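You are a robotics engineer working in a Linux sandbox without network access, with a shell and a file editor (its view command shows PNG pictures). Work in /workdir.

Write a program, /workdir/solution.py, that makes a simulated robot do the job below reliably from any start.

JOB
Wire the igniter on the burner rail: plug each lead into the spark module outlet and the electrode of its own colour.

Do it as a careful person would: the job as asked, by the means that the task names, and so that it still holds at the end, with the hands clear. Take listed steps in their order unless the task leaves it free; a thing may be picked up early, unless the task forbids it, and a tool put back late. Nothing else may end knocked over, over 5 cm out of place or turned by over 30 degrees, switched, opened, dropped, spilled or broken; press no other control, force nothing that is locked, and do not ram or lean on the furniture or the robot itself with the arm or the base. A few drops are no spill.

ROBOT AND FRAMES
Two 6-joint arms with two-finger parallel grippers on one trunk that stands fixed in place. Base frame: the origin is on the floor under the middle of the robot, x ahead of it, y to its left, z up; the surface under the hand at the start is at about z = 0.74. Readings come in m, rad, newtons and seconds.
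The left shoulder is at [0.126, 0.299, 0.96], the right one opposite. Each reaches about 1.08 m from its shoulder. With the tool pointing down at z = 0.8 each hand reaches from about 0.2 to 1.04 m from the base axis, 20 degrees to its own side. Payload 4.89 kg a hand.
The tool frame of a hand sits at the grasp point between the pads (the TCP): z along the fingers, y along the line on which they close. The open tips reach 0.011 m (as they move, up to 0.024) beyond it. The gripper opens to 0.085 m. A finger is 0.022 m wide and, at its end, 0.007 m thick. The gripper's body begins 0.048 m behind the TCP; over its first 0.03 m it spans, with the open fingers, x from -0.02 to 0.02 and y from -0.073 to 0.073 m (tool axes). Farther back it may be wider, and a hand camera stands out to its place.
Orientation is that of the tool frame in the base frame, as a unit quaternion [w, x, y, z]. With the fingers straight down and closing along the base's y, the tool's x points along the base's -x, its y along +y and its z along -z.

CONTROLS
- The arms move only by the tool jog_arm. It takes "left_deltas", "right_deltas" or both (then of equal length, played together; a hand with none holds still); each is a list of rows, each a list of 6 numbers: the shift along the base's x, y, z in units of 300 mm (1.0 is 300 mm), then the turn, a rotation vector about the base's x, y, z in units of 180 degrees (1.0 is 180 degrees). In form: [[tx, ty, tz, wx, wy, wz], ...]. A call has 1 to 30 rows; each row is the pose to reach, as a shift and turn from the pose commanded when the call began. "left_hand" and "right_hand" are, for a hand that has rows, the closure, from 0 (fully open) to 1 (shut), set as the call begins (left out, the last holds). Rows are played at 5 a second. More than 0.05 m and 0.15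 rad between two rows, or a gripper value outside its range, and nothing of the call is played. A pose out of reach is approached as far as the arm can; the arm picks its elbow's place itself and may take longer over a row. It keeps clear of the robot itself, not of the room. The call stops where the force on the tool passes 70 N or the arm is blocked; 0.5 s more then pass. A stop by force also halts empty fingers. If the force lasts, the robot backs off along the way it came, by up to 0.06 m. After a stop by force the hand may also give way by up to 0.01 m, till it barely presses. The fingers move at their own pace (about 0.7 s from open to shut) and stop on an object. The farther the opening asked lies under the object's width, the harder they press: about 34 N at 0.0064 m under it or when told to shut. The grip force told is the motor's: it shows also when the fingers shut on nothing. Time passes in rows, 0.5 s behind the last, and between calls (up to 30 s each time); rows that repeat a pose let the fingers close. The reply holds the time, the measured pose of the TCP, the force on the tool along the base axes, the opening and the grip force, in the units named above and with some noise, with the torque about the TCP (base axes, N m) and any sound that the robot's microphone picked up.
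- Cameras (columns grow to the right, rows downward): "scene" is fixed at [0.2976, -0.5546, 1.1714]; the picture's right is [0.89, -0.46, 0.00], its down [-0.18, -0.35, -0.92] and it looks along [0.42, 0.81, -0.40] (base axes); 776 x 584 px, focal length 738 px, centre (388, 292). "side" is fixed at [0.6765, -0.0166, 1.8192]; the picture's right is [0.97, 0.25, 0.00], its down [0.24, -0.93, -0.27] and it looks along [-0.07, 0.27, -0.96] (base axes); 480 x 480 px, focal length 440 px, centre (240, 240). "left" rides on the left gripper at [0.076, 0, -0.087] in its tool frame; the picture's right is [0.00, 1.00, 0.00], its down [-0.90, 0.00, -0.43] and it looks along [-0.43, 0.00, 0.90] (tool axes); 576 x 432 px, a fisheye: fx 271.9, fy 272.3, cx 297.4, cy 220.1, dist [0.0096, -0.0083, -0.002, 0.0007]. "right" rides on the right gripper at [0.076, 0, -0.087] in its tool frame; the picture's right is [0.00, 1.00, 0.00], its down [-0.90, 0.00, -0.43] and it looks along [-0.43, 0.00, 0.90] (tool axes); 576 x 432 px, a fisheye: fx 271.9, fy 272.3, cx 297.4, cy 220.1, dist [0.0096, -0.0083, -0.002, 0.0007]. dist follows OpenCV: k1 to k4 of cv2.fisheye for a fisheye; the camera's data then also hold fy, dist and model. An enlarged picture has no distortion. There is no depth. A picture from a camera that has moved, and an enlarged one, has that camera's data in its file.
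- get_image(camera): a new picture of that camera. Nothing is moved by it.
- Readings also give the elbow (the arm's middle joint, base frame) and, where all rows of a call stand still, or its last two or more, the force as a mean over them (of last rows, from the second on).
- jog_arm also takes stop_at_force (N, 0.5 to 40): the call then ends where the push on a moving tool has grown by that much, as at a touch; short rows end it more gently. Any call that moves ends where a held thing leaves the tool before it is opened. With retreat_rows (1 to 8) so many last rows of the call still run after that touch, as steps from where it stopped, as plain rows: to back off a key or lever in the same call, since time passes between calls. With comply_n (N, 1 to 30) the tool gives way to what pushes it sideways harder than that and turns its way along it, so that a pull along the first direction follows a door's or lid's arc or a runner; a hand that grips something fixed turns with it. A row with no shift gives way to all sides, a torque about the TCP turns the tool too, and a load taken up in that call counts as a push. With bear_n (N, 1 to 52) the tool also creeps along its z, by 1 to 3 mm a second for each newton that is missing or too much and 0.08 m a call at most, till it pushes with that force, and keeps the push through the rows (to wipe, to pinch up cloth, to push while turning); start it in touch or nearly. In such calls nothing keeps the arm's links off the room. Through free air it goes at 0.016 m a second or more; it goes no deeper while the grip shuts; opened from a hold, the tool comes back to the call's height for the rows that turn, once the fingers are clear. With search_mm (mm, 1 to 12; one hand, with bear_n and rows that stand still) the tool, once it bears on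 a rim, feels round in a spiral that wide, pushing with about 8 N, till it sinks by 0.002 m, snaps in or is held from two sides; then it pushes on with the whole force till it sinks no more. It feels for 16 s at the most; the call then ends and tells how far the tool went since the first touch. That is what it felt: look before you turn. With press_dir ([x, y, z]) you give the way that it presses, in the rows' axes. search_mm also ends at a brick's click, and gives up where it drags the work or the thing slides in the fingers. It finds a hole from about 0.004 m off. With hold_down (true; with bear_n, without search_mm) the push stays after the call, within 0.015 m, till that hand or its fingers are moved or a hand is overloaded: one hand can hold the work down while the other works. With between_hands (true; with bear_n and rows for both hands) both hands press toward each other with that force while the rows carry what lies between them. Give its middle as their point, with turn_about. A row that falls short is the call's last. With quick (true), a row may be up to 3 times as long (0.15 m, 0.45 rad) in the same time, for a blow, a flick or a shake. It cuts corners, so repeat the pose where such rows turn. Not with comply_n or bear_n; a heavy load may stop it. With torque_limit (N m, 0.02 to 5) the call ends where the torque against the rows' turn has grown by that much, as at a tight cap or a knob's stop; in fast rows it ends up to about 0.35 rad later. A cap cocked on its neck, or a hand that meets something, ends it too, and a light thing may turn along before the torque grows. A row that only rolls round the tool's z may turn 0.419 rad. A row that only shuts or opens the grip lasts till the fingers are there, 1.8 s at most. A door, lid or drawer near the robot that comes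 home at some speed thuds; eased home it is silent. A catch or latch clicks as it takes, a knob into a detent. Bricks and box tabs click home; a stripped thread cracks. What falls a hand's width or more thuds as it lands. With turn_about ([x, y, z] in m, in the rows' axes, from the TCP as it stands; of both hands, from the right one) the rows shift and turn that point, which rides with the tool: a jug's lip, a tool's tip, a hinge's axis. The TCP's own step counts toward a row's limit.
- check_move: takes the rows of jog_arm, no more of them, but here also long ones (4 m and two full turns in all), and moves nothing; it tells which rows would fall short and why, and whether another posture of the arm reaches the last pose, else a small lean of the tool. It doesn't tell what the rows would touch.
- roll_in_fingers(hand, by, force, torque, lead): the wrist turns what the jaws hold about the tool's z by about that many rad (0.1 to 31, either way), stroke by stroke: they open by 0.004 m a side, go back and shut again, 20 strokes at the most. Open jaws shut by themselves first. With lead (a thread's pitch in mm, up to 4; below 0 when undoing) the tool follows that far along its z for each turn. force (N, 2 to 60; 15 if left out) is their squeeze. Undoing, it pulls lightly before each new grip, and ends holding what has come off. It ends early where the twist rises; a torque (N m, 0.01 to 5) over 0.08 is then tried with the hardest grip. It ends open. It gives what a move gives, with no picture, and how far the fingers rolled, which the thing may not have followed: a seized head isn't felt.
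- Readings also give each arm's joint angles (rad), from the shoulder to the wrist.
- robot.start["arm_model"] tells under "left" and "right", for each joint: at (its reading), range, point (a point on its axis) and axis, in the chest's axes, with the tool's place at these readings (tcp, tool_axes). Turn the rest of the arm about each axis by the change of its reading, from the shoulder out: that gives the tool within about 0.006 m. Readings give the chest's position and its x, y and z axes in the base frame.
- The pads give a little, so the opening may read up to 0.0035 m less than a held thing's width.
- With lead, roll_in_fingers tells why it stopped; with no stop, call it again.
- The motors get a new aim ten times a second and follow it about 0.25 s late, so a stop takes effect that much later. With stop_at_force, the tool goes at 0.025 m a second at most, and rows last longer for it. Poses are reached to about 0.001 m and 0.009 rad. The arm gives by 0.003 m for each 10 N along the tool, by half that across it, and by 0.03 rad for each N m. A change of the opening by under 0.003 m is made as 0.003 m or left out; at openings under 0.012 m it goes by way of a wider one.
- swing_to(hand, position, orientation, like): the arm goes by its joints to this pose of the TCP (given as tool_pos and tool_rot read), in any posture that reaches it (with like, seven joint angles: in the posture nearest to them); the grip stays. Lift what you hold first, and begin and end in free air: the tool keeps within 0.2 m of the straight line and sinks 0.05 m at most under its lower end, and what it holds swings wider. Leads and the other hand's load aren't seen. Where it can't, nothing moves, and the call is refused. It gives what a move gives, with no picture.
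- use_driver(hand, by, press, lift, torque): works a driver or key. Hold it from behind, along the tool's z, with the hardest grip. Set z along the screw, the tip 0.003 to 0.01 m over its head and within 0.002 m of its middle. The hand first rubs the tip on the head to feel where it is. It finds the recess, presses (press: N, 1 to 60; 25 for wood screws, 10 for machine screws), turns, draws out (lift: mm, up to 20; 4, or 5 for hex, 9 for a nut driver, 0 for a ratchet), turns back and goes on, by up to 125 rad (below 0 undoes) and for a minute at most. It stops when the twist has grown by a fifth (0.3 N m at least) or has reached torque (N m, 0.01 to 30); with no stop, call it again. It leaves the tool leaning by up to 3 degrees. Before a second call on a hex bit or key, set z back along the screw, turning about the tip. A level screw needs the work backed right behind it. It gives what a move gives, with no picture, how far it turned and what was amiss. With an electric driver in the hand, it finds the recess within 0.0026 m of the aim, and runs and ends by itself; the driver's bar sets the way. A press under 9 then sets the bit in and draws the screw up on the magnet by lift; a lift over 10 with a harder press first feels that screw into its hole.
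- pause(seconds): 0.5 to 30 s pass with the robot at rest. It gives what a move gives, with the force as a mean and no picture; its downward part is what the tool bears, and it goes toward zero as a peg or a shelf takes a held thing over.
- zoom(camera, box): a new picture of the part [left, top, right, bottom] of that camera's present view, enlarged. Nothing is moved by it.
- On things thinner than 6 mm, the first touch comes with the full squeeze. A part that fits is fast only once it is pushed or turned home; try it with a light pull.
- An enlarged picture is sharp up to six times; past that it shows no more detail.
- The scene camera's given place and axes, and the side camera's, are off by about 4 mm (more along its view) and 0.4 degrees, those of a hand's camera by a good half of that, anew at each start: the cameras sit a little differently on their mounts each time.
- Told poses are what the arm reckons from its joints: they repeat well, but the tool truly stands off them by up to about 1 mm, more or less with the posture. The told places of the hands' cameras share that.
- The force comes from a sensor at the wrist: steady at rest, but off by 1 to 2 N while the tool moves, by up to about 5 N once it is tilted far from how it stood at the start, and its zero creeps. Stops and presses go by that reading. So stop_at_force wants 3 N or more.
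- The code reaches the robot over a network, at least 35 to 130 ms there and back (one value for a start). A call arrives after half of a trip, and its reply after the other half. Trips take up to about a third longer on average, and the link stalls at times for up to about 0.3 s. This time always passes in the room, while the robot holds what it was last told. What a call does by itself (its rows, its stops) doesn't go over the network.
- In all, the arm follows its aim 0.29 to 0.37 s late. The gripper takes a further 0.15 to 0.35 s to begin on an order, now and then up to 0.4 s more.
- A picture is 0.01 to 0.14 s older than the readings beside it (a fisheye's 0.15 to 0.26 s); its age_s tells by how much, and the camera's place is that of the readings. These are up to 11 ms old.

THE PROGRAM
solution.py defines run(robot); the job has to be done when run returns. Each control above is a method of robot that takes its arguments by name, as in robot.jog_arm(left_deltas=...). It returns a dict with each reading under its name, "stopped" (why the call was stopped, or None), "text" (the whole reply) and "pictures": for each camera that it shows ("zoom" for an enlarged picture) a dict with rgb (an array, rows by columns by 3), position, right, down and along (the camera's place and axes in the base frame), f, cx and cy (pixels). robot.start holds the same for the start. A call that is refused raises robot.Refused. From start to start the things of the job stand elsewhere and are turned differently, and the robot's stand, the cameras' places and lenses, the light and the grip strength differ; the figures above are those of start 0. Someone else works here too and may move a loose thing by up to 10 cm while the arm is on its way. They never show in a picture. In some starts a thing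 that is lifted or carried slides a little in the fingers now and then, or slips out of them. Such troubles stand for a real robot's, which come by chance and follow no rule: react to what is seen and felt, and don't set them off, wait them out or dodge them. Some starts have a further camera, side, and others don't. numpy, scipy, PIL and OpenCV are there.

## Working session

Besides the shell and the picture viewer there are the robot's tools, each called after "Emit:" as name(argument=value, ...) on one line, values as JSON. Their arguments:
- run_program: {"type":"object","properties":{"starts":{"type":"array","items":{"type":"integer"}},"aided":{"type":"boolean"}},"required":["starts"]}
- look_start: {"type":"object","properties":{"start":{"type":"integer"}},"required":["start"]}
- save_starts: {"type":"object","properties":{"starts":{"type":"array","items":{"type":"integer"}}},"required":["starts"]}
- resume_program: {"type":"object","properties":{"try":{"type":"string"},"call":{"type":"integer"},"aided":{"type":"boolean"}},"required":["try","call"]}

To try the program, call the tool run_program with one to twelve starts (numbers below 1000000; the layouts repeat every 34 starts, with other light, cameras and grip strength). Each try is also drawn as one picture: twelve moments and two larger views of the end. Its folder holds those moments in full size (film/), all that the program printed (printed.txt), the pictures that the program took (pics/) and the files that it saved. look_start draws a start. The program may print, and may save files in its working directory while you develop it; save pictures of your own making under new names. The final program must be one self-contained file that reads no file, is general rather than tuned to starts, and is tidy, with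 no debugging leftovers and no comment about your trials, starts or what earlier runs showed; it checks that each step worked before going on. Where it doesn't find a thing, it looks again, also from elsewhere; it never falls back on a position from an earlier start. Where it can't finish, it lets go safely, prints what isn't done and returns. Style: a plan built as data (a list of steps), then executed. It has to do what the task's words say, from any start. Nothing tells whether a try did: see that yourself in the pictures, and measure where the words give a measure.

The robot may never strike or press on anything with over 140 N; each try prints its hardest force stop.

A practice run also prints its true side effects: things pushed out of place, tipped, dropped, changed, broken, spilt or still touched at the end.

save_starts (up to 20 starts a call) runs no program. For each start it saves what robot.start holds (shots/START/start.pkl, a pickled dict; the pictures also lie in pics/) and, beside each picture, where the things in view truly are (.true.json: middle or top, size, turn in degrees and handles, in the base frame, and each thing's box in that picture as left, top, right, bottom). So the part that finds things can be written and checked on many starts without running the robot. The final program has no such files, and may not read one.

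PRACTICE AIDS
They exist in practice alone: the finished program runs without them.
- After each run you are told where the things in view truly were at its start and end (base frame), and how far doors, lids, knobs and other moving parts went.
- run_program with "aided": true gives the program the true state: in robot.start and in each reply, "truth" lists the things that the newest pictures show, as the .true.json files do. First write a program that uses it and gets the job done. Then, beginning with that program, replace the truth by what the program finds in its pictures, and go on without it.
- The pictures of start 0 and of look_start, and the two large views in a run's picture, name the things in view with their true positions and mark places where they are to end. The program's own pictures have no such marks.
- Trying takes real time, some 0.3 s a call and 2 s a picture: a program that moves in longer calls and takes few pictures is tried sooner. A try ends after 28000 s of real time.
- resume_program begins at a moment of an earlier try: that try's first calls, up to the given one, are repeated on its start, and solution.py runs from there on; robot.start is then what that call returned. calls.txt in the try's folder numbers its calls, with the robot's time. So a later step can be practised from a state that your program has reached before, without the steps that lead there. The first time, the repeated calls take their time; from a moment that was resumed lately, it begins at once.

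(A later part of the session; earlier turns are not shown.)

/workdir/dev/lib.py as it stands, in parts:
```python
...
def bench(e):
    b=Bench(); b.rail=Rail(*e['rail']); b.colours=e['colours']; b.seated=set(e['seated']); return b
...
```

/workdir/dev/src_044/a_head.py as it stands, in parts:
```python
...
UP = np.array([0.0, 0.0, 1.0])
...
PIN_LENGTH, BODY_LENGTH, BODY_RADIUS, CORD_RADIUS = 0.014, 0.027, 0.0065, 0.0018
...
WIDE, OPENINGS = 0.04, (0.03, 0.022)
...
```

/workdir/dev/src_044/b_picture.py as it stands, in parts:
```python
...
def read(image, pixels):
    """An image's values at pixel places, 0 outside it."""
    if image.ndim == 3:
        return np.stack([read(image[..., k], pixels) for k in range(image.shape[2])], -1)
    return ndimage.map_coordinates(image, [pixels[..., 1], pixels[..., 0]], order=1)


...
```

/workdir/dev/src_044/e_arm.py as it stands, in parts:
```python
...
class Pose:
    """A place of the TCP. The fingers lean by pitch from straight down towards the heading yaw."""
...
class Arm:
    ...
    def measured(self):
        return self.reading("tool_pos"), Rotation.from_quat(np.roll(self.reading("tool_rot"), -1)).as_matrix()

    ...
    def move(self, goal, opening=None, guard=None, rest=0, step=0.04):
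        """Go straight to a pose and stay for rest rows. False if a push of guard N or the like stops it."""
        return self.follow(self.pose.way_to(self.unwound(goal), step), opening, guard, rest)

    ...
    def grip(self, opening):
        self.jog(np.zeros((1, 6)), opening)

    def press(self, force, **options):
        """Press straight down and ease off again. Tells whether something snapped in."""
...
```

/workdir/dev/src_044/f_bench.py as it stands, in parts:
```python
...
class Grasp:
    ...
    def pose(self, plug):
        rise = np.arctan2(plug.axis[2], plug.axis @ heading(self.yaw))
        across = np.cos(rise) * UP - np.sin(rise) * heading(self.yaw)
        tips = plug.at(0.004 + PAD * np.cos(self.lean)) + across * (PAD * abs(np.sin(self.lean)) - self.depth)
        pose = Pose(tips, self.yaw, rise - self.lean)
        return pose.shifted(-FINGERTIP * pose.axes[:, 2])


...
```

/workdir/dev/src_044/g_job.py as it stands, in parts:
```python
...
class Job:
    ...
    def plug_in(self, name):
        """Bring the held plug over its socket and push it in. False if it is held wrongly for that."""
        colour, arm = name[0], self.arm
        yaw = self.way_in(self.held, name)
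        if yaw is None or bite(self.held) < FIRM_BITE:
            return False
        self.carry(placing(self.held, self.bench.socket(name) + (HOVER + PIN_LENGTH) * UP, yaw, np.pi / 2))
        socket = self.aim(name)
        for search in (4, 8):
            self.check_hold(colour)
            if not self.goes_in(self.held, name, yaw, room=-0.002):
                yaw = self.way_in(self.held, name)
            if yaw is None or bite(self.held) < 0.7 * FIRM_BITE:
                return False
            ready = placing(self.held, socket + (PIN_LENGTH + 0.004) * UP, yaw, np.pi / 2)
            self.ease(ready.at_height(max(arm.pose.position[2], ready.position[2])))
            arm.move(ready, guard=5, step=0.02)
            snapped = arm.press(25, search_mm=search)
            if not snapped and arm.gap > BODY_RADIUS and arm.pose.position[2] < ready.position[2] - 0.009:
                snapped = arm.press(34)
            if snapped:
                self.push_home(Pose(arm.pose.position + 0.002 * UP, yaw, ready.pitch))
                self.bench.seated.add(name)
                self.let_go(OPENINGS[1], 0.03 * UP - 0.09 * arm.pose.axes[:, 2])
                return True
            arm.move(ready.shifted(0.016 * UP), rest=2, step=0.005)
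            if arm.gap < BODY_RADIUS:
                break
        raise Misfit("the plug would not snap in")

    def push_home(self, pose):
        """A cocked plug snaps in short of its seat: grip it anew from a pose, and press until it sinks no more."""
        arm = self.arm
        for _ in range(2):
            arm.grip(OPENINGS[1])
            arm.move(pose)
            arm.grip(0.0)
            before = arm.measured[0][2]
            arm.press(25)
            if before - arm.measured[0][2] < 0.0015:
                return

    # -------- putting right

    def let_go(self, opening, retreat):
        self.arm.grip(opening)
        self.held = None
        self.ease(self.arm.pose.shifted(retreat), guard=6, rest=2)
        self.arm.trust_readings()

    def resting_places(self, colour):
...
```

```bash
cd /workdir && cat src/a_head.py src/e_arm.py src/f_bench.py
```

```text
"""Wire the igniter: plug each lead into the outlet and the electrode of its colour.

The left hand does the work and looks with its own camera. A lying plug is taken with the
fingers leaning back over its cord, so that a quarter turn of the wrist stands it on its pin.
"""
from contextlib import suppress
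from dataclasses import dataclass
from functools import cache, cached_property
from itertools import permutations, product

import cv2
import numpy as np
from scipy import ndimage
from scipy.optimize import least_squares
from scipy.spatial.transform import Rotation

COLOURS = ("red", "green", "blue", "yellow")
UP = np.array([0.0, 0.0, 1.0])
TABLE_HEIGHT = 0.74

# The rail in its own axes: x from the outlets to the burners, z up from the sockets' mouths.
SOCKET_HEIGHT = 0.0525
SOCKETS = np.array([[-0.065, 0.034 * k, 0.0] for k in (-1.5, -0.5, 0.5, 1.5)]
                   + [[0.007, 0.076 * k, 0.0] for k in (-1.5, -0.5, 0.5, 1.5)])
ROWS = {"outlet": (0, 1, 2, 3), "electrode": (4, 5, 6, 7)}
HOLE_RADIUS = 0.003
RAIL_PARTS = ([((0.0, 0.0, -0.0445), (0.2, 0.31, 0.016)), ((-0.07, 0.0, -0.02), (0.046, 0.142, 0.04))]
              + [((x, y, -0.02), (width, width, 0.04)) for x, width in ((0.007, 0.02), (0.06, 0.05))
                 for y in SOCKETS[4:, 1]])
TRAY_SIZE, TRAY_RIM, TRAY_WALL, TRAY_FLOOR = (0.24, 0.27), 0.014, 0.004, 0.004

# A plug's outline as (distance behind the body's front face, radius) for its three parts.
PIN_LENGTH, BODY_LENGTH, BODY_RADIUS, CORD_RADIUS = 0.014, 0.027, 0.0065, 0.0018
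PIN = ((-0.014, 0.0008), (-0.0125, 0.0018), (0.0, 0.0018))
BODY = ((0.0, 0.0052), (0.0011, 0.0065), (0.026, 0.0065), (0.028, 0.0035))
SLEEVE = ((0.028, 0.0035), (0.036, 0.00255))
COLOURED = 0.29

# The gripper: its pads' half width, and how far their tips reach past the TCP when nearly shut.
FULL_OPENING, PAD, FINGERTIP = 0.085, 0.011, 0.0237
WIDE, OPENINGS = 0.04, (0.03, 0.022)
GRASP_DEPTHS = (0.007, 0.006, 0.005, 0.0035)
FIRM_BITE = 0.004  # least depth of a grasp that can push a plug home
CORD_GRASPS = ((0.008, 0.002), (0.005, 0.001), (0.003, 0.0))  # depth and room, from the surest on
LEANS = np.radians((45, 50, 40, 35, 30, 25, 20, 10, 0, -15, -30))
SIDE_TURNS = (0.0, 0.35, -0.35, 0.7, -0.7, 1.05, -1.05)

CRUISE = 0.17  # height over the table at which the TCP passes over lying cords
LOOP_HEIGHT = 0.1  # how much higher a plugged-in cord may stand
HOVER = 0.06  # height of a carried pin over the sockets
GIVE = 0.00033  # the least that the arm gives for each newton of a press
TOUCH = 0.001  # how far into a floor the fingertips may aim, as they stop at a touch
WALL_MARGIN = 0.04
EASY_REACH, CORD_REACH = 0.25, 0.3  # how far a plug is laid from its lead's other end: with ease, at most
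FREE_SHIFT = 0.22  # farthest that a plug is moved to lay it down, if it drags the other plug along
ATTEMPTS, TIME_LIMIT = 7, 2400.0
PARKING = np.array([0.33, -0.42, 1.33])


def unit(v):
    return v / np.maximum(np.linalg.norm(v, axis=-1, keepdims=True), 1e-12)


def turn(vector):
    return Rotation.from_rotvec(vector).as_matrix()


def yawed(angle):
    return turn([0.0, 0.0, angle])


def heading(angle):
    return np.array([np.cos(angle), np.sin(angle), 0.0])


def wrapped(angle):
    return (angle + np.pi) % (2 * np.pi) - np.pi


def grid(*axes):
    return np.stack(np.meshgrid(*axes, indexing="ij"), -1)




# ---------------------------------------------------------------- the arm

class Trouble(Exception):
    """A step did not work out."""


class Stuck(Trouble):
    """It is no use to try the step again at once."""


class Misfit(Trouble):
    """Things at the rail are not as they were thought to be."""


@dataclass
class Pose:
    """A place of the TCP. The fingers lean by pitch from straight down towards the heading yaw."""
    position: np.ndarray
    yaw: float
    pitch: float

    @cached_property
    def axes(self):
        return yawed(self.yaw) @ turn([0.0, -self.pitch, 0.0]) * [-1.0, 1.0, -1.0]

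    def shifted(self, shift):
        return Pose(self.position + shift, self.yaw, self.pitch)

    def at_height(self, z):
        return self.shifted((z - self.position[2]) * UP)

    def blend(self, goal, share):
        return Pose(self.position + share * (goal.position - self.position),
                    self.yaw + share * (goal.yaw - self.yaw), self.pitch + share * (goal.pitch - self.pitch))

    def way_to(self, goal, step=0.04, angle=0.13):
        turning = np.hypot(goal.yaw - self.yaw, goal.pitch - self.pitch)
        count = int(max(np.linalg.norm(goal.position - self.position) / step, turning / angle)) + 1
        return [self.blend(goal, k / count) for k in range(1, count + 1)]

    def to_base(self, plug):
        return Plug(self.position + self.axes @ plug.front, self.axes @ plug.axis)

    def to_tool(self, plug):
        return Plug((plug.front - self.position) @ self.axes, plug.axis @ self.axes)


class Arm:
    def __init__(self, robot, side):
        self.robot, self.side, self.reply = robot, side, robot.start
        model = robot.start["arm_model"][side]
        chest, chest_axes = np.array(robot.start["chest position"]), np.array(robot.start["chest axes"])
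        self.turning = [k for k, (low, high) in enumerate(model["range"]) if high > low]
        self.zero, self.limits, points, axes = (np.array(model[key])[self.turning]
                                                for key in ("at", "range", "point", "axis"))
        self.points = chest + np.r_[points, [model["tcp"]]] @ chest_axes
        self.joint_axes = unit(axes @ chest_axes)
        self.tool_axes = (np.array(model["tool_axes"]) @ chest_axes).T
        self.trust_readings()

    def reading(self, name):
        return np.array(self.reply[f"{self.side}_{name}"])

    @property
    def measured(self):
        return self.reading("tool_pos"), Rotation.from_quat(np.roll(self.reading("tool_rot"), -1)).as_matrix()

    @property
    def gap(self):
        return float(self.reading("finger_gap"))

    def trust_readings(self):
        position, self.axes = self.measured
        yaw = np.arctan2(-self.axes[0, 1], self.axes[1, 1])
        self.pose = self.unwound(Pose(position, yaw, np.arctan2(-self.axes[2, 0], -self.axes[2, 2])))

    def unwound(self, pose):
        """The same pose with its yaw within half a turn of the arm's own bearing."""
        x, y, _ = pose.position - self.points[1]
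        bearing = np.arctan2(y, x)
        return Pose(pose.position, bearing + wrapped(pose.yaw - bearing), pose.pitch)

    def chain(self, angles):
        """The joints' points with the TCP, the joints' axes and the tool's axes."""
        total, points, axes = np.eye(3), [self.points[0]], []
        turns = turn(self.joint_axes * (angles - self.zero)[:, None])
        for axis, link, own in zip(self.joint_axes, np.diff(self.points, axis=0), turns):
            axes.append(total @ axis)
            total = total @ own
            points.append(points[-1] + total @ link)
        return np.array(points), np.array(axes), total @ self.tool_axes

    def joints_at(self, goal):
        """Where the joints are once the arm has gone to a pose, or None if it is out of easy reach."""
        angles = self.reading("joint angles")[self.turning]
        way = self.pose.way_to(self.unwound(goal), 0.06, 0.25)
        for pose in way + way[-1:] * 6:
            points, axes, tool_axes = self.chain(angles)
            miss = np.r_[pose.position - points[-1], 0.3 * Rotation.from_matrix(pose.axes @ tool_axes.T).as_rotvec()]
            slopes = np.c_[np.cross(axes, points[-1] - points[:-1]), 0.3 * axes].T
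            change = np.linalg.solve(slopes.T @ slopes + 1e-4 * np.eye(len(angles)), slopes.T @ miss)
            angles = np.clip(angles + np.clip(change, -0.4, 0.4), *(self.limits + [0.05, -0.05]).T)
        return points if np.linalg.norm(miss) < 0.0005 and angles[2] > 0.3 else None

    def jog(self, rows, opening=None, **options):
        if opening is not None:
            options[f"{self.side}_hand"] = 1 - opening / FULL_OPENING
        self.reply = self.robot.jog_arm(**{f"{self.side}_deltas": np.array(rows).tolist()}, **options)
        return not self.reply["stopped"]

    def move(self, goal, opening=None, guard=None, rest=0, step=0.04):
        """Go straight to a pose and stay for rest rows. False if a push of guard N or the like stops it."""
        return self.follow(self.pose.way_to(self.unwound(goal), step), opening, guard, rest)

    def follow(self, way, opening=None, guard=None, rest=0):
        self.straighten()
        way = way + way[-1:] * rest
        options = {"stop_at_force": guard} if guard else {}
        # The force reading drifts as the tool tilts, so a guarded tilt is made in short calls.
        count = 4 if guard and abs(way[-1].pitch - self.pose.pitch) > 0.5 else 22
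        for first in range(0, len(way), count):
            part = way[first:first + count]
            rows = [np.r_[(pose.position - self.pose.position) / 0.3,
                          Rotation.from_matrix(pose.axes @ self.axes.T).as_rotvec() / np.pi] for pose in part]
            if not self.jog(rows, opening, **options):
                self.trust_readings()
                return False
            self.pose, self.axes = part[-1], part[-1].axes
        if np.linalg.norm(self.measured[0] - self.pose.position) > (0.002 if rest else 0.015):
            self.trust_readings()
        return True

    def straighten(self):
        """Take out a sideways lean, which a stop may have left and a Pose cannot tell."""
        lean = Rotation.from_matrix(self.pose.axes @ self.axes.T).as_rotvec()
        if (angle := np.linalg.norm(lean)) > 0.018:
            self.jog(np.linspace(0, np.r_[0, 0, 0, lean / np.pi], int(angle / 0.13) + 2)[1:])
            self.axes = self.pose.axes

    def grip(self, opening):
        self.jog(np.zeros((1, 6)), opening)

    def press(self, force, **options):
        """Press straight down and ease off again. Tells whether something snapped in."""
        before = self.reading("ft_force")[2]
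        self.jog(np.zeros((11, 6)), bear_n=force, press_dir=[0, 0, -1], **options)
        snapped = "heard: snap" in self.reply["text"]
        for _ in range(3):
            if not self.reply["stopped"] and (load := self.reading("ft_force")[2] - before) > 1.5:
                self.jog([[0, 0, GIVE * load / 0.3, 0, 0, 0]])
        self.trust_readings()
        return snapped


class Eye:
    """The camera on an arm's hand."""

    def __init__(self, arm):
        self.arm, self.white, self.error = arm, None, np.zeros(6)
        self.lens = Picture(arm.robot.start["pictures"][arm.side])
        position, axes = arm.measured
        self.lens.position, self.lens.axes = (self.lens.position - position) @ axes, self.lens.axes @ axes

    def viewpoint(self, target, distance, yaw, pitch, aside=0.0):
        """The pose that shows a point just clear of the fingers, aside of them by that slope."""
        pose = Pose(target, yaw, pitch)
        return pose.shifted(-pose.axes @ (self.lens.position + distance * unit(np.array([-0.18, aside, 1.0]))))

    def develop(self, data):
        if self.white is None:
            self.white = table_white(data["rgb"])
        return Picture(data, self.white).remount(self.arm.measured[1], self.error)

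    def whole(self):
        return self.develop(self.arm.robot.get_image(camera=self.arm.side)["pictures"][self.arm.side])

    def close(self, target, radius):
        """An enlarged picture of what lies within a radius of a point."""
        position, axes = self.arm.measured
        local = (target - position) @ axes
        half = np.clip(self.lens.focal[0] * np.arctan(radius / np.linalg.norm(local - self.lens.position)), 48, 150)
        middle = np.clip(self.lens.project(local), half, np.array(self.lens.rgb.shape[1::-1]) - half)
        box = [int(edge) for edge in np.r_[middle - half, middle + half]]
        return self.develop(self.arm.robot.zoom(camera=self.arm.side, box=box)["pictures"]["zoom"])


# ---------------------------------------------------------------- what stands where, and how the hand fits in

JAWS = grid(*[np.linspace(-PAD, PAD, 12)] * 2, np.linspace(0.0, FINGERTIP, 12))  # points between the pads


@cache
def hand_spheres(opening):
    """Spheres (x, y, z, radius in the tool's axes) that cover the gripper, its camera and its shutting tips."""
    h = opening / 2
    half = [(x, y, FINGERTIP - 0.0015, 0.0015) for x in (-0.0095, -0.003, 0.003, 0.0095)
            for y in np.arange(h + 0.006, BODY_RADIUS, -0.0045)]
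    half += [(x, h + 0.0065, z, 0.007) for x in (-0.0045, 0.0045) for z in (0.012, 0.002, -0.008)]
    half += [(x, h + 0.011, -0.021, 0.012) for x in (-0.008, 0.008)]
    half += [(0, h + 0.024, -0.027, 0.012), (0, h + 0.032, -0.047, 0.014), (0, 0.052, -0.07, 0.02),
             (0, 0.015, -0.045, 0.022), (0, 0.02, -0.075, 0.028)]
    middle = [(0, 0, -0.105, 0.043), (0, 0, -0.145, 0.043), (0, 0, -0.19, 0.052), (0, 0, -0.242, 0.068),
              (0.082, 0, -0.099, 0.027), (0.055, 0, -0.11, 0.018)]
    return np.r_[half, np.multiply(half, (1, -1, 1, 1)), middle]


class Obstacles:
    """Boxes, each given as (middle, yaw, size)."""

    def __init__(self, boxes):
        self.middles, yaws, self.sizes = (np.array(column) for column in zip(*boxes))
        self.axes = turn(yaws[:, None] * UP)

    def distance(self, points):
        local = np.einsum("pbi,bij->pbj", points[:, None] - self.middles, self.axes)
        beyond = np.abs(local) - self.sizes / 2
        return (np.linalg.norm(np.maximum(beyond, 0), axis=-1) + np.minimum(beyond.max(-1), 0)).min(1)

    def clearance(self, poses, opening):
        spheres = hand_spheres(opening)
        return min((self.distance(pose.position + spheres[:, :3] @ pose.axes.T) - spheres[:, 3]).min()
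                   for pose in poses)


class Bench:
    """All that is known of the things on the table."""

    def __init__(self):
        self.rail, self.table, self.colours, self.trays = None, None, {}, []
        self.seated, self.standing = set(), {}
        self.loose = {colour: [] for colour in COLOURS}

    @property
    def height(self):
        return TABLE_HEIGHT if self.rail is None else self.rail.origin[2] - SOCKET_HEIGHT

    def socket(self, name):
        return self.rail.sockets[self.colours[name]]

    def fast_ends(self, colour):
        return [self.socket(name) for name in self.seated if name[0] == colour]

    @property
    def open_sockets(self):
        return {name: index for name, index in self.colours.items() if name not in self.seated}

    def over_cords(self, pose):
        """A pose, lifted where need be into the free air, which is higher over a rail with plugs in it."""
        level = self.height + CRUISE
        if self.seated:
            level += np.interp(np.linalg.norm((pose.position - self.rail.origin)[:2]), (0.15, 0.3), (LOOP_HEIGHT, 0))
        return pose.at_height(max(level, pose.position[2]))

    def note_furniture(self, picture):
        seen = find_table(picture, self.height)
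        if seen is not None:
            both = seen if self.table is None else np.r_[seen, self.table]
            self.table = np.array([both.min(0), both.max(0)])
            for tray in find_trays(picture, self.height, self.table):
                self.trays = [old for old in self.trays if np.linalg.norm(old.middle - tray.middle) > 0.2] + [tray]

    def loose_plugs(self, picture, colour, on_sockets=False):
        """What looks like a loose plug of a colour, as (likeness, rough pose).

        A socket's coloured cap looks much the same, so open sockets are left out unless asked for.
        """
        taken = [end + s * UP for end in self.fast_ends(colour) for s in (0, 0.015, 0.03)]
        taken += [self.socket(name) for name in self.open_sockets if name[0] == colour and not on_sockets]
        found = [plug_on_ray(picture, colour, ray, self.height) for ray in plug_patches(picture, colour, self.height)
                 if all(np.linalg.norm(np.cross(point - picture.position, ray)) > 0.013 for point in taken)]
        return [(score, plug) for score, plug in found if score > 0.55]

    def obstacles(self, others=(), floors=True):
        """The rail with its plugs, the trays' rims and other plugs; with floors, also what these lie on."""
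        parts = RAIL_PARTS + [(SOCKETS[self.colours[name]] + 0.021 * UP, (0.013, 0.013, 0.042)) for name in self.seated]
        boxes = [(self.rail.to_base(middle), self.rail.yaw, size) for middle, size in parts]
        for tray, side in product(self.trays, np.r_[np.eye(2), -np.eye(2)]):
            middle = tray.middle + yawed(tray.yaw)[:, :2] @ (side * (tray.size - TRAY_WALL) / 2)
            boxes.append((middle, tray.yaw, (*np.where(side, TRAY_WALL, tray.size) + 0.005, 2 * TRAY_RIM)))
        boxes += [(plug.middle, plug.yaw, (BODY_LENGTH, 2 * BODY_RADIUS, 2 * BODY_RADIUS)) for plug in others]
        if floors:
            boxes.append(((0.0, 0.0, self.height - 0.5 - TOUCH), 0.0, (4.0, 4.0, 1.0)))
            boxes += [(tray.middle - TOUCH * UP, tray.yaw, (*tray.size, 2 * TRAY_FLOOR)) for tray in self.trays]
        return Obstacles(boxes)

    def within_walls(self, joints):
        """Walls may stand at the table's far edge and at its sides, so the wrist keeps within them."""
        if self.table is None:
            return True
        (_, right), (far, left) = self.table
        x, y, _ = joints[3:].T
        return x.max() < far - WALL_MARGIN and right + WALL_MARGIN < y.min() and y.max() < left - WALL_MARGIN


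@dataclass(frozen=True)
class Grasp:
    """A way to take a plug: the fingers lean back over its cord and reach by depth past its axis."""
    yaw: float
    lean: float
    depth: float
    opening: float

    def pose(self, plug):
        rise = np.arctan2(plug.axis[2], plug.axis @ heading(self.yaw))
        across = np.cos(rise) * UP - np.sin(rise) * heading(self.yaw)
        tips = plug.at(0.004 + PAD * np.cos(self.lean)) + across * (PAD * abs(np.sin(self.lean)) - self.depth)
        pose = Pose(tips, self.yaw, rise - self.lean)
        return pose.shifted(-FINGERTIP * pose.axes[:, 2])


def between_pads(plug):
    """A plug in the tool's axes, once the shutting pads have centred it and set it straight."""
    return Plug(plug.front * [1, 0, 1], unit(plug.axis * [1, 0, 1]))


def lean_of(held):
    return np.arctan2(-held.axis[2], -held.axis[0])


def placing(held, point, yaw, rise):
    """The pose that puts a held plug's front at a point, with its axis at that rise."""
    pose = Pose(point, yaw, rise - lean_of(held))
    return pose.shifted(-pose.axes @ held.front)


def bite(held):
    """How far the pads reach past the axis of a held plug."""
    across = unit(np.cross(held.axis, (0.0, -1.0, 0.0)))
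    return abs(across[0]) * PAD + across[2] * FINGERTIP - across @ held.front


def nominal_hold(lean):
    plug = Plug(np.zeros(3), heading(0.0))
    return Grasp(0.0, lean, GRASP_DEPTHS[1], 0.0).pose(plug).to_tool(plug)


def regrasps(spot, yaw):
    """The poses that take a plug well after it was laid down, also if its cord has swung it round a little."""
    return [placing(nominal_hold(LEANS[0]), spot, yaw + swing, 0.0) for swing in (0.0, -0.35, 0.35)]
```

```bash
cd /workdir && ls runs 2>/dev/null | tail -3; ls -d */ ; ls -d tries/044* 2>/dev/null | head -20; cat dev/t_sank.py; python dev/t_sank.py 044 | tail -30
```

```text
044_start380
044_start381
044_start382
__pycache__/
dev/
pics/
runs/
shots/
src/
start0/
import glob,re,sys,numpy as np,collections
S=collections.defaultdict(list)
for d in sorted(sum([glob.glob('runs/%s_start*/dbg.txt'%r) for r in sys.argv[1:]],[])):
    for l in open(d):
        m=re.search(r'> plug_in \[\[(\w+), (\w+)',l)
        if m: cur=m[1][0]+m[2][0]; first=True
        m=re.search(r'sank: (\[.*?\])',l)
        if m and first: first=False; S[cur].append(eval(m[1])+['snap' in l])
for k,v in S.items():
    v=np.array(v,float); print(k,len(v),'nosnap',int((1-v[:,3]).sum()),'x',np.percentile(v[:,0]*1000,[0,10,50,90,100]).round(1),'y',np.percentile(v[:,1]*1000,[0,50,100]).round(1),'z',np.percentile(v[:,2]*1000,[0,50,100]).round(1))
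bo 12 nosnap 0 x [-1.6 -1.6 -1.  -0.3  0.5] y [-0.6 -0.1  0.7] z [-16.6 -11.6 -10.5]
be 13 nosnap 2 x [-2.9 -2.7 -1.4 -0.8 -0.4] y [-0.8 -0.1  0.2] z [-16.4 -11.6 -10.3]
yo 12 nosnap 0 x [-2.1 -1.5 -1.3 -0.7 -0.6] y [-0.6 -0.   0.3] z [-14.2 -12.6 -10.5]
ye 12 nosnap 0 x [-2.4 -1.9 -1.4 -1.1 -0.9] y [-0.4 -0.1  0.6] z [-16.6 -11.  -10.3]
ro 12 nosnap 0 x [-2.7 -2.5 -1.4 -0.8 -0.3] y [-0.6 -0.   0.2] z [-16.6 -13.8 -10.5]
re 12 nosnap 0 x [-2.5 -2.4 -1.6 -1.  -0.7] y [-0.5 -0.   0.7] z [-16.2 -12.4 -10.1]
go 12 nosnap 0 x [-1.6 -1.6 -1.4 -1.2 -0.7] y [-0.3 -0.   0.5] z [-16.9 -13.  -11.3]
ge 12 nosnap 0 x [-1.5 -1.   0.   0.7  2.2] y [-0.9 -0.2  0.4] z [-13.3 -10.2  -9.4]
```

```bash
cd /workdir && cat dev/hook.py dev/sum.sh dev/brief.py
```

```text
# ======== development logging (not part of the final program)
import pickle as _pk, time as _tm
_CAP=2000; _DEV={}
_F=open('dbg.txt','w',buffering=1); _PICS=[]; _S={'t':0.0,'truth':None,'tag':''}
def _r(v,n=4): return np.round(np.asarray(v,float),n).tolist()
def _w(*a): print('%6.1f'%_S['t'],*a,file=_F)
def _fmt(v):
    if isinstance(v,Plug): return 'Plug(c=%s yaw=%.0f rise=%.1f)'%(_r(v.at(0.011)),np.degrees(v.yaw),np.degrees(np.arcsin(np.clip(v.axis[2],-1,1))))
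    if isinstance(v,Pose): return 'Pose(%s %.0f %.0f)'%(_r(v.position),np.degrees(v.yaw),np.degrees(v.pitch))
    if isinstance(v,Grasp): return 'Grasp(yaw=%.0f lean=%.0f d=%.4f o=%.3f)'%(np.degrees(v.yaw),np.degrees(v.lean),v.depth,v.opening)
    if isinstance(v,Picture): return 'pic%d'%getattr(v,'n',-1)
    if isinstance(v,Rail): return 'Rail(%s %.1f)'%(_r(v.origin),np.degrees(v.yaw))
    if isinstance(v,(list,tuple)): return '['+', '.join(map(_fmt,v))+']' if len(v)<9 else '[..%d]'%len(v)
    if isinstance(v,dict): return '{'+', '.join('%s:%s'%(k,_fmt(x)) for k,x in v.items())+'}'
    if isinstance(v,np.ndarray): return str(_r(v)) if v.size<7 else 'arr(med %.4f max %.4f)'%(np.median(v),v.max())
    if isinstance(v,(float,np.floating)): return '%.3f'%v
    return str(v)
def _things():
    t=_S['truth']; return [] if t is None else t['things'] if isinstance(t,dict) else t
def _near(col,pl):
    T=[t for t in _things() if t['name']==col+' plug']
    if not T: return ''
    t=min(T,key=lambda t:np.linalg.norm(t['centre']-pl.middle)); return 'ERR %s rise_true %s'%(_r((pl.at(0.011)-t['centre'])*1000,1),90-t['tilt'])
class _Robot:
    def __init__(s,robot): s._r=robot; s.start=robot.start; s.Refused=robot.Refused
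    def __getattr__(s,name):
        def call(**k):
            r=getattr(s._r,name)(**k); _S['n']=_S.get('n',0)+1
            if r.get('clock') is not None: _S['t']=r['clock']
            if _S['t']>_CAP: raise SystemError('development time limit')
            if r.get('pictures') and r.get('truth') is not None: _S['truth']=r['truth']
            if name=='jog_arm':
                x=[l for l in r['text'].split('\n') if not l.startswith(('left_','right_','chest','clock','left joints'))]
                if x or 'stop_at_force' in k or 'left_hand' in k or 'bear_n' in k or _S['tag'].startswith('push_home'): _w('    jog#%d'%_S['n'],r['left_tool_pos'],'F',r['left_ft_force'],'gap',r['left_finger_gap'],r['left_grasp_force'],{a:b for a,b in k.items() if a in('stop_at_force','bear_n')},' | '.join(x).replace('stopped in row','STOP row').replace('the force on the tool changed by as much as was asked','force').replace('the left tool went since the first touch','sank').split('; the commanded')[0][:250])
            return r
        return call
def _wrap(owner,name,quiet=False,pre=False):
    f=getattr(owner,name) if not isinstance(owner,dict) else owner[name]
    def g(*a,**k):
        args=[x for x in a if not isinstance(x,(Job,Bench,Eye,Arm))]
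        if pre: _S['tag']=name+' '+' '.join(_fmt(x) for x in args if isinstance(x,(str,tuple)))[:22]; _w('>',name,_fmt(args),'call',_S.get('n',0))
        try: out=f(*a,**k)
        except Trouble as e: _w('  !',name,'TROUBLE',e); raise
        if not quiet: _w('  ',name,_fmt(args[:2])[:70] if not pre else '','->',_fmt(out),_near(a[1],out[0]) if name=='fit_plug' else '')
        return out
    if isinstance(owner,dict): owner[name]=g
    else: setattr(owner,name,g)
for _n in ('fit_plug','shifted_rail'): _wrap(globals(),_n)
for _n in ('connect','take','measure','check_hold','aim','plug_in','lay_down','recover','review','take_cord','pinch','let_go','push_home','overview','rail_views'):
    if hasattr(Job,_n): _wrap(Job,_n,quiet=_n not in('aim','plug_in'),pre=True)
_wrap(Job,'choose_grasp'); _wrap(Job,'resting_pose'); _wrap(globals(),'height_in_socket'); _wrap(globals(),'cord_pieces')
_ch=Job.check_hold
def _check(self,c):
    h=self.held; _ch(self,c); g=self.held
    _w('   hold bite %.1f -> %.1f lean %.0f -> %.0f along %.1f'%(1000*bite(h),1000*bite(g),np.degrees(np.arctan2(-h.axis[2],-h.axis[0])),np.degrees(np.arctan2(-g.axis[2],-g.axis[0])),1000*(g.front-h.front)@h.axis))
Job.check_hold=_check
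_cg=Job.choose_grasp
def _choose(self,plug,name,others):
    if name in _DEV.get('cord',()) and not self.tried: return None
    return _cg(self,plug,name,others)
Job.choose_grasp=_choose
_ca=Job.carry; _RNG=[None]
def _carry(self,goal):
    if _RNG[0] is None: _RNG[0]=np.random.default_rng(int(self.robot.start['pictures']['left']['rgb'].sum())%100000)
    if _RNG[0].random()<_DEV.get('drop',0):
        ease=self.ease; n=[0]; k=_RNG[0].choice([2,3,3]); share=_RNG[0].random()
        def e2(g,**kw):
            n[0]+=1
            if n[0]==k:
                ease(self.arm.pose.blend(g,share)); _w('  ! DEV DROP'); self.arm.grip(0.04); self.arm.move(self.arm.pose.shifted(0.04*UP-0.03*self.arm.pose.axes[:,2])); self.arm.grip(0.0); raise Trouble('dev drop')
            ease(g,**kw)
        self.ease=e2
        try: _ca(self,goal)
        finally: del self.ease
    else: _ca(self,goal)
Job.carry=_carry
_fm=fit_rail_and_mount
def fit_rail_and_mount(v,r):
    o=_fm(v,r); _w('   mount',[len(x[2]) for x in v],_fmt(o),[(t['centre'],t['yaw']) for t in _things() if t['name']=='burner rail']); return o
_fr=find_rail
def find_rail(*a):
    o=_fr(*a); _w('   find_rail',_fmt(o)); return o
_fh=find_holes
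def find_holes(*a):
    o=_fh(*a); _w('   holes',list(o)); return o
_bp=best_plug
def best_plug(*a):
    o=_bp(*a)
    if a[0][0].dist is None: _w('   best_plug',_fmt(o))
    return o
_lk=likeness
def likeness(p,c,f,*a,**k):
    o=_lk(p,c,f,*a,**k)
    if np.ndim(o)==0: _w('   likeness',_fmt(p),c,'%.2f'%o)
    return o
_dv=Eye.develop
def _develop(self,data):
    p=_dv(self,data); p.n=len(_PICS)
    d=dict(data); d['rgb']=cv2.imencode('.png',data['rgb'])[1]
    _PICS.append(dict(tag=_S['tag'],pic=d,truth=_things(),tool=self.arm.measured,gap=self.arm.gap,white=self.white,error=self.error,t=_S['t'],held=None if _S['job'].held is None else (_S['job'].held.front,_S['job'].held.axis),rail=None if _S['job'].bench.rail is None else (_S['job'].bench.rail.origin,_S['job'].bench.rail.yaw),seated=set(_S['job'].bench.seated),colours=dict(_S['job'].bench.colours)))
    return p
Eye.develop=_develop
_ji=Job.__init__
def _init(self,robot): _S['job']=self; _ji(self,robot)
Job.__init__=_init
_run=run
def run(robot):
    try: _run(_Robot(robot))
    finally:
        b=_S['job'].bench; _w('END table',_fmt(b.table),'trays',[(_r(t.middle),round(np.degrees(t.yaw))) for t in b.trays],'order',_S['job'].order,'sockets',{k:_r(b.socket(k)) for k in b.colours})
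        _pk.dump(_PICS,open('log.pkl','wb'))
#!/bin/sh
# usage: sum.sh run t0 t1
awk -v a=${2:-0} -v b=${3:-9999} '$1>=a && $1<=b' runs/$1/dbg.txt | grep -E "> (connect|lay_down|recover|review|take_cord)|TROUBLE|DEV|choose_grasp|resting_pose|STOP|heard|hold bite|fit_plug \[\[pic[0-9]+, pic[0-9]+\]|${4:-XXXX}" | sed -E 's/fit_plug \[\[(pic[0-9]+).* -> /fit \1 /; s/choose_grasp .* -> //; s/: it sank and bears again.*//; s/\(left hand\)//' | cut -c1-190
import sys,re,glob,pickle,numpy as np
for d in sorted(glob.glob('/workdir/runs/%s_start*'%sys.argv[1])):
    T=open(d+'/dbg.txt').read().split('\n'); out=[]
    for l in T:
        t=l[:7].strip().split('.')[0]
        m=re.search(r'> connect \[(\w)\w+, (\w)',l)
        if m: out.append('\n   %s-%s@%s'%(m[1],m[2],t) if 0 else '| %s%s@%s'%(m[1],m[2],t))
        m=re.search(r'! (take|plug_in|lay_down|recover|review) TROUBLE (.{0,38})',l)
        if m: out.append('[%s %s]'%(t,m[2]))
        for k,v in (('> lay_down','LAY'),('> take_cord','CORD'),('> review','REV'),('DEV DROP','DROP'),('heard: thud','thud'),('heard: pop','pop'),("'bear_n': 34",'p34')):
            if k in l: out.append(v+(t if v in('LAY','CORD','DROP','thud','pop') else ''))
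        if 'bear_n' in l: out.append('ok' if 'snap' in l else 'nosnap')
    print(d.split('/')[-1],' '.join(out),'END',T[-2][:7])
    try:
        L=pickle.load(open(d+'/log.pkl','rb')); last={}
        for i,e in enumerate(L):
            for t in e['truth']:
                if 'tray' in t['name'] or 'rail' in t['name']:
                    v=np.r_[t['centre'],t['yaw']/500]
                    if t['name'] in last and np.abs(v-last[t['name']]).max()>0.008: print('      moved',i,round(e['t']),t['name'],((v-last[t['name']])*[1000,1000,1000,500]).round())
                    if t['name'] not in last or np.abs(v-last[t['name']]).max()>0.008: last[t['name']]=v
    except Exception as e: print(e)
```

```bash
cd /workdir && grep -n "bear_n" runs/044_start380/dbg.txt | cut -c1-330 | head -14; echo; grep -n "bear_n" runs/044_start377/dbg.txt | grep -v snap | cut -c1-330 | head; echo; grep -n -B14 -A22 "jog#295" runs/044_start380/dbg.txt | cut -c1-300
```

```text
52:  82.0     jog#40 [0.6605, 0.2682, 0.8142] F [-1.4, -0.5, 3.1] gap 0.0127 28.1 {'bear_n': 25} sank: [0.0005, 0.0007, -0.0166] | heard: snap | STOP row 11 (left hand): it sank and bears again, or is held from two sides
57:  88.7     jog#44 [0.6596, 0.2682, 0.8153] F [-2.2, -0.2, 24.3] gap 0.0127 28.2 {'bear_n': 25} 
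101: 155.7     jog#74 [0.7421, 0.1795, 0.8188] F [-1.8, -1.1, 3.9] gap 0.0127 28.0 {'bear_n': 25} sank: [-0.0028, -0.0005, -0.0116] | STOP row 11 (left hand): it sank and bears again, or is held from two sides
102: 158.6     jog#75 [0.7419, 0.1789, 0.8145] F [-3.8, 0.4, 33.6] gap 0.0127 28.2 {'bear_n': 34} 
108: 172.9     jog#83 [0.743, 0.18, 0.8155] F [-2.3, -1.2, 4.4] gap 0.0127 27.6 {'bear_n': 25} sank: [-0.0003, -0.0002, -0.0121] | STOP row 11 (left hand): it sank and bears again, or is held from two sides
109: 175.8     jog#84 [0.7425, 0.1798, 0.8149] F [-5.7, 1.6, 33.0] gap 0.0127 27.7 {'bear_n': 34} 
179: 301.3     jog#132 [0.7431, 0.1794, 0.8162] F [-1.5, -1.1, 3.8] gap 0.0127 27.9 {'bear_n': 25} sank: [-0.0014, -0.0001, -0.0138] | heard: snap | STOP row 11 (left hand): it sank and bears again, or is held from two sides
184: 308.0     jog#136 [0.7433, 0.1797, 0.8176] F [-2.4, 1.5, 25.2] gap 0.0127 28.0 {'bear_n': 25} 
226: 373.2     jog#164 [0.6639, 0.2341, 0.8134] F [-3.4, -0.6, 3.4] gap 0.0127 27.1 {'bear_n': 25} sank: [-0.0013, -0.0005, -0.0132] | heard: snap | STOP row 11 (left hand): it sank and bears again, or is held from two sides
231: 380.1     jog#168 [0.6633, 0.2345, 0.8146] F [-2.3, -0.2, 24.9] gap 0.0127 27.7 {'bear_n': 25} 
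275: 442.6     jog#198 [0.7265, 0.3308, 0.8176] F [-2.2, -0.8, 3.9] gap 0.0127 27.6 {'bear_n': 25} sank: [-0.0019, 0.0006, -0.014] | heard: snap | STOP row 11 (left hand): it sank and bears again, or is held from two sides
280: 449.4     jog#202 [0.7261, 0.3306, 0.8191] F [-2.6, 0.1, 25.0] gap 0.0127 27.8 {'bear_n': 25} 
322: 507.8     jog#230 [0.6567, 0.3023, 0.8117] F [-2.8, -1.5, 3.7] gap 0.0127 27.7 {'bear_n': 25} sank: [-0.0008, 0.0001, -0.0166] | heard: snap | STOP row 11 (left hand): it sank and bears again, or is held from two sides
327: 514.7     jog#234 [0.6558, 0.3022, 0.8138] F [-1.7, -0.5, 24.7] gap 0.0127 28.4 {'bear_n': 25} 

54:  83.5     jog#41 [0.6267, 0.3784, 0.8167] F [0.3, -1.6, 24.6] gap 0.0129 25.6 {'bear_n': 25} 
97: 145.8     jog#70 [0.7003, 0.2821, 0.8215] F [1.0, -1.9, 3.2] gap 0.0129 25.4 {'bear_n': 25} sank: [-0.0029, -0.0008, -0.0134] | STOP row 11 (left hand): it sank and bears again, or is held from two sides
98: 148.7     jog#71 [0.7001, 0.2819, 0.8151] F [0.0, -1.4, 33.6] gap 0.0129 25.9 {'bear_n': 34} 
109: 166.6     jog#83 [0.6997, 0.2821, 0.8156] F [-1.8, -3.6, 24.5] gap 0.0129 26.3 {'bear_n': 25} 
157: 240.2     jog#116 [0.6262, 0.3444, 0.8158] F [1.0, -1.8, 23.8] gap 0.0129 26.1 {'bear_n': 25} 
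207: 305.3     jog#150 [0.7007, 0.4345, 0.8213] F [-1.5, -5.1, 24.5] gap 0.0129 25.8 {'bear_n': 25} 
255: 374.6     jog#183 [0.6255, 0.4123, 0.8136] F [2.9, -3.7, 24.3] gap 0.0129 26.0 {'bear_n': 25} 
302: 444.4     jog#215 [0.6975, 0.5104, 0.8171] F [-1.5, -2.6, 23.8] gap 0.0129 25.9 {'bear_n': 25} 
349: 514.2     jog#247 [0.6251, 0.4462, 0.8142] F [3.3, -2.3, 24.5] gap 0.0129 25.5 {'bear_n': 25} 
439: 650.3     jog#307 [0.7104, 0.3405, 0.8176] F [-0.5, -1.7, 27.0] gap 0.0129 25.6 {'bear_n': 25} 

403- 625.9     jog#286 [0.709, -0.0093, 0.8466] F [0.3, -0.4, 0.1] gap 0.0132 28.4 {'stop_at_force': 8} 
404- 628.1     jog#287 [0.7042, 0.0203, 0.87] F [-0.8, -1.1, 1.5] gap 0.0127 28.1 {'stop_at_force': 8} 
405- 630.3     jog#288 [0.6996, 0.0497, 0.894] F [-2.6, -1.8, 2.5] gap 0.0127 28.0 {'stop_at_force': 8} 
406- 631.5     jog#289 [0.6981, 0.0571, 0.9001] F [-3.4, -1.9, 2.8] gap 0.0127 27.8 {'stop_at_force': 8} 
407- 643.9     jog#290 [0.6527, 0.3365, 0.8901] F [-2.7, -1.8, 2.6] gap 0.0127 27.5 {'stop_at_force': 8} 
408- 643.9 > aim [[green, outlet]] call 290
409- 643.9    holes [3]
410- 643.9    shifted_rail [pic59, Rail([0.7429, 0.295, 0.7934] 6.4)] -> Rail([0.7429, 0.2949, 0.7934] 6.4) 
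411- 643.9    aim  -> [0.6726, 0.3384, 0.7934] 
412- 643.9 > check_hold [green] call 291
413- 643.9    fit_plug [[pic60], green] -> [Plug(c=[0.6728, 0.3389, 0.88] yaw=67 rise=89.3), [1.0]] ERR [-1.2, -0.1, 1.0] rise_true 89
414- 643.9    hold bite 6.0 -> 5.8 lean 20 -> 20 along 1.6
415- 645.2     jog#293 [0.6527, 0.3365, 0.8901] F [-2.6, -1.6, 2.8] gap 0.0127 27.4 {'stop_at_force': 8} 
416- 648.3     jog#294 [0.6529, 0.3357, 0.8324] F [-3.0, -1.6, 3.1] gap 0.0127 27.5 {'stop_at_force': 5} 
417: 653.4     jog#295 [0.652, 0.3358, 0.8087] F [-5.1, -1.1, 5.5] gap 0.0127 27.8 {'bear_n': 25} sank: [-0.0012, -0.0001, -0.0144] | heard: snap | stops so far: 1, the hardest at 70 N | STOP row 11 (left hand): the force on the tool passed its limit at 70 N (the readings are from after the stop)
418- 653.4 > push_home [Pose([0.652, 0.3358, 0.8107] 6 70)] call 295
419- 654.7     jog#296 [0.6527, 0.3356, 0.8086] F [-3.4, -1.6, 3.6] gap 0.0216 0.2 {} stops so far: 1, the hardest at 70 N
420- 655.6     jog#297 [0.6527, 0.3362, 0.8106] F [-1.4, -2.1, 6.5] gap 0.0216 0.6 {} stops so far: 1, the hardest at 70 N
421- 657.1     jog#298 [0.6524, 0.3361, 0.8107] F [-2.9, -1.4, 3.5] gap 0.0127 26.0 {} stops so far: 1, the hardest at 70 N
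422- 660.0     jog#299 [0.6519, 0.3358, 0.81] F [-5.5, -0.2, 24.2] gap 0.0127 26.2 {'bear_n': 25} stops so far: 1, the hardest at 70 N
423- 661.0     jog#300 [0.6523, 0.3358, 0.8104] F [-4.9, -0.5, 10.7] gap 0.0127 25.5 {} stops so far: 1, the hardest at 70 N
424- 662.0     jog#301 [0.6524, 0.3359, 0.8105] F [-3.0, -1.8, 6.3] gap 0.0127 26.4 {} stops so far: 1, the hardest at 70 N
425- 662.9     jog#302 [0.6524, 0.3359, 0.8107] F [-3.3, -2.0, 3.7] gap 0.0127 26.7 {} stops so far: 1, the hardest at 70 N
426- 662.9 > let_go [0.022, [-0.0843, -0.0097, 0.06]] call 302
427- 664.2     jog#303 [0.6524, 0.3359, 0.8107] F [-3.2, -2.0, 3.1] gap 0.0216 0.0 {} stops so far: 1, the hardest at 70 N
428- 669.5     jog#304 [0.5687, 0.3268, 0.871] F [-3.2, -1.5, 2.8] gap 0.0216 0.1 {'stop_at_force': 6} stops so far: 1, the hardest at 70 N
429- 669.5    plug_in  -> True 
430- 669.5 > connect [green, electrode] call 304
431- 669.5 > take [[green, electrode]] call 304
432- 669.5 > overview [[0.7138, -0.0673, 0.7557], 0.340] call 304
433- 675.1     jog#305 [0.5684, 0.3261, 0.9928] F [-3.1, -1.4, 2.7] gap 0.0216 0.0 {'stop_at_force': 6} stops so far: 1, the hardest at 70 N
434- 678.8     jog#306 [0.6931, -0.0684, 1.0023] F [-0.7, -0.5, 0.2] gap 0.0216 0.0 {} stops so far: 1, the hardest at 70 N
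435- 678.8    best_plug [1.000, Plug(c=[0.7063, 0.0729, 0.7519] yaw=82 rise=0.0)]
436- 678.8    fit_plug [[pic62], green] -> [Plug(c=[0.7073, 0.0728, 0.7475] yaw=85 rise=25.3), [1.0]] ERR [0.3, 2.8, -5.5] rise_true 19
437- 678.8 > measure [green, Plug(c=[0.7073, 0.0728, 0.7475] yaw=85 rise=25.3), pic62] call 308
438- 683.5     jog#309 [0.849, 0.1118, 0.9081] F [0.1, 0.0, 0.3] gap 0.0216 0.1 {} stops so far: 1, the hardest at 70 N
439- 683.5    best_plug [1.000, Plug(c=[0.7051, 0.07, 0.754] yaw=82 rise=20.0)]
```

```bash
cd /workdir && python - <<'E'
p='src/g_job.py'; s=open(p).read()
old='''            if not snapped and arm.gap > BODY_RADIUS and arm.pose.position[2] < ready.position[2] - 0.009:
                snapped = arm.press(34)
            if snapped:
                self.push_home(Pose(arm.pose.position + 0.002 * UP, yaw, ready.pitch))
                self.bench.seated.add(name)
'''
new='''            if snapped or self.sunk_below(ready) > 0.013:
                snapped |= self.push_home(Pose(arm.pose.position + 0.002 * UP, yaw, ready.pitch))
            if not snapped and self.sunk_below(ready) > 0.009:
                snapped = arm.press(34)
                if snapped:
                    self.push_home(Pose(arm.pose.position + 0.002 * UP, yaw, ready.pitch))
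            if snapped:
                self.bench.seated.add(name)
'''
assert old in s; s=s.replace(old,new)
old=s[s.index('    def push_home'):s.index('    # -------- putting right')]
new='''    def sunk_below(self, pose):
        """How far the hand has gone down from a pose with the plug still in it."""
        return pose.position[2] - self.arm.pose.position[2] if self.arm.gap > BODY_RADIUS else 0.0

    def push_home(self, pose):
        """A cocked plug jams short of its seat: grip it anew from a pose, and press until it sinks no more."""
        arm, snapped = self.arm, False
        for _ in range(2):
            arm.grip(OPENINGS[1])
            arm.move(pose)
            arm.grip(0.0)
            before = arm.measured[0][2]
            snapped |= arm.press(25)
            if before - arm.measured[0][2] < 0.0015:
                break
        return snapped

'''
s=s.replace(old,new); open(p,'w').write(s)
E
./build.sh; sed -n 95,104p runs/044_start380/dbg.txt | cut -c1-220; sed -n 70,76p runs/044_start380/calls.txt | cut -c1-200
```

```text
1452 solution.py
 146.2    aim  -> [0.7624, 0.1822, 0.7934] 
 146.2 > check_hold [blue] call 70
 146.2    fit_plug [[pic19], blue] -> [Plug(c=[0.7627, 0.1833, 0.8794] yaw=-4 rise=89.0), [1.0]] ERR [-0.3, 0.3, 0.4] rise_true 88
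 146.2    hold bite 7.0 -> 6.7 lean 45 -> 44 along 1.1
 147.6     jog#72 [0.7444, 0.1799, 0.8961] F [-1.7, -1.1, 1.9] gap 0.0127 28.0 {'stop_at_force': 8} 
 150.6     jog#73 [0.7444, 0.1801, 0.8388] F [-1.2, -0.9, 2.0] gap 0.0127 27.1 {'stop_at_force': 5} 
 155.7     jog#74 [0.7421, 0.1795, 0.8188] F [-1.8, -1.1, 3.9] gap 0.0127 28.0 {'bear_n': 25} sank: [-0.0028, -0.0005, -0.0116] | STOP row 11 (left hand): it sank and bears again, or is held from two sides
 158.6     jog#75 [0.7419, 0.1789, 0.8145] F [-3.8, 0.4, 33.6] gap 0.0127 28.2 {'bear_n': 34} 
 164.1 > check_hold [blue] call 79
 164.1    fit_plug [[pic20], blue] -> [Plug(c=[0.7625, 0.1821, 0.8412] yaw=8 rise=85.5), [0.9524]] ERR [0.5, 0.1, 0.2] rise_true 84
70 146.3 s zoom
71 146.5 s zoom
72 147.6 s jog_arm
73 150.6 s jog_arm
74 155.7 s jog_arm
75 158.6 s jog_arm
76 159.5 s jog_arm
```

Emit:
run_program(starts=[380,377], aided=true)

```text
start 380: the program ran to its end; ended at 621 s after 292 calls; force stops 1, the hardest at 70 N; side effects: none; picture: runs/045_start380/film.png
truly, at the start (base frame, m): yellow igniter lead middle [0.84, 0.666, 0.746]; yellow plug middle [0.734, 0.688, 0.75], turned -89.0 degrees; yellow plug middle [0.734, 0.64, 0.75], turned -89.0 degrees; blue igniter lead middle [0.842, 0.55, 0.746]; blue plug middle [0.735, 0.572, 0.75], turned -89.0 degrees; blue plug middle [0.736, 0.524, 0.75], turned -89.0 degrees; red igniter lead middle [0.815, 0.028, 0.746]; red plug middle [0.708, 0.051, 0.75], turned -90.0 degrees; red plug middle [0.708, 0.004, 0.75], turned -90.0 degrees; green igniter lead middle [0.814, -0.089, 0.746]; green plug middle [0.708, -0.064, 0.75], turned -90.0 degrees; green plug middle [0.708, -0.113, 0.75], turned -90.0 degrees; second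 lead tray middle [0.782, -0.031, 0.747], turned -90.0 degrees
truly, at the end (base frame, m): yellow igniter lead middle [0.774, 0.267, 0.818]; yellow plug middle [0.747, 0.333, 0.803], turned -72.0 degrees; yellow plug middle [0.685, 0.237, 0.803], turned -85.0 degrees; blue igniter lead middle [0.766, 0.206, 0.822]; blue plug middle [0.764, 0.182, 0.803], turned -90.0 degrees; blue plug middle [0.681, 0.271, 0.803], turned -81.0 degrees; red igniter lead middle [0.757, 0.338, 0.838]; red plug middle [0.678, 0.305, 0.803], turned -79.0 degrees; red plug middle [0.739, 0.409, 0.803], turned -58.0 degrees; green igniter lead middle [0.764, 0.328, 0.866]; green plug middle [0.674, 0.338, 0.804], turned -84.0 degrees; green plug middle [0.756, 0.258, 0.803], turned -81.0 degrees; burner rail middle [0.744, 0.295, 0.766], turned -84.0 degrees
All four leads are plugged in at both ends.

start 377: the program ran to its end; ended at 638 s after 310 calls; force stops 0; side effects: none; picture: runs/045_start377/film.png
truly, at the start (base frame, m): yellow igniter lead middle [0.823, 0.778, 0.746]; yellow plug middle [0.727, 0.83, 0.75], turned -106.0 degrees; yellow plug middle [0.714, 0.784, 0.75], turned -106.0 degrees; blue igniter lead middle [0.79, 0.667, 0.746]; blue plug middle [0.695, 0.719, 0.75], turned -106.0 degrees; blue plug middle [0.682, 0.673, 0.75], turned -106.0 degrees; red igniter lead middle [0.852, 0.106, 0.746]; red plug middle [0.758, 0.161, 0.75], turned -108.0 degrees; red plug middle [0.744, 0.116, 0.75], turned -108.0 degrees; green igniter lead middle [0.817, -0.004, 0.746]; green plug middle [0.723, 0.051, 0.75], turned -108.0 degrees; green plug middle [0.708, 0.005, 0.75], turned -108.0 degrees; burner rail middle [0.713, 0.396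, 0.766], turned -89.0 degrees
truly, at the end (base frame, m): yellow igniter lead middle [0.74, 0.371, 0.82]; yellow plug middle [0.719, 0.434, 0.803], turned -96.0 degrees; yellow plug middle [0.648, 0.345, 0.803], turned -94.0 degrees; blue igniter lead middle [0.71, 0.295, 0.807]; blue plug middle [0.721, 0.282, 0.803], turned -117.0 degrees; blue plug middle [0.648, 0.378, 0.803], turned -96.0 degrees; red igniter lead middle [0.732, 0.44, 0.833]; red plug middle [0.647, 0.413, 0.803], turned -88.0 degrees; red plug middle [0.718, 0.51, 0.803], turned -100.0 degrees; green igniter lead middle [0.734, 0.436, 0.856]; green plug middle [0.647, 0.447, 0.803], turned -90.0 degrees; green plug middle [0.72, 0.358, 0.803], turned -20.0 degrees; burner rail middle [0.713, 0.396, 0.766], turned -89.0 degrees
All four leads are plugged in at both ends.
```

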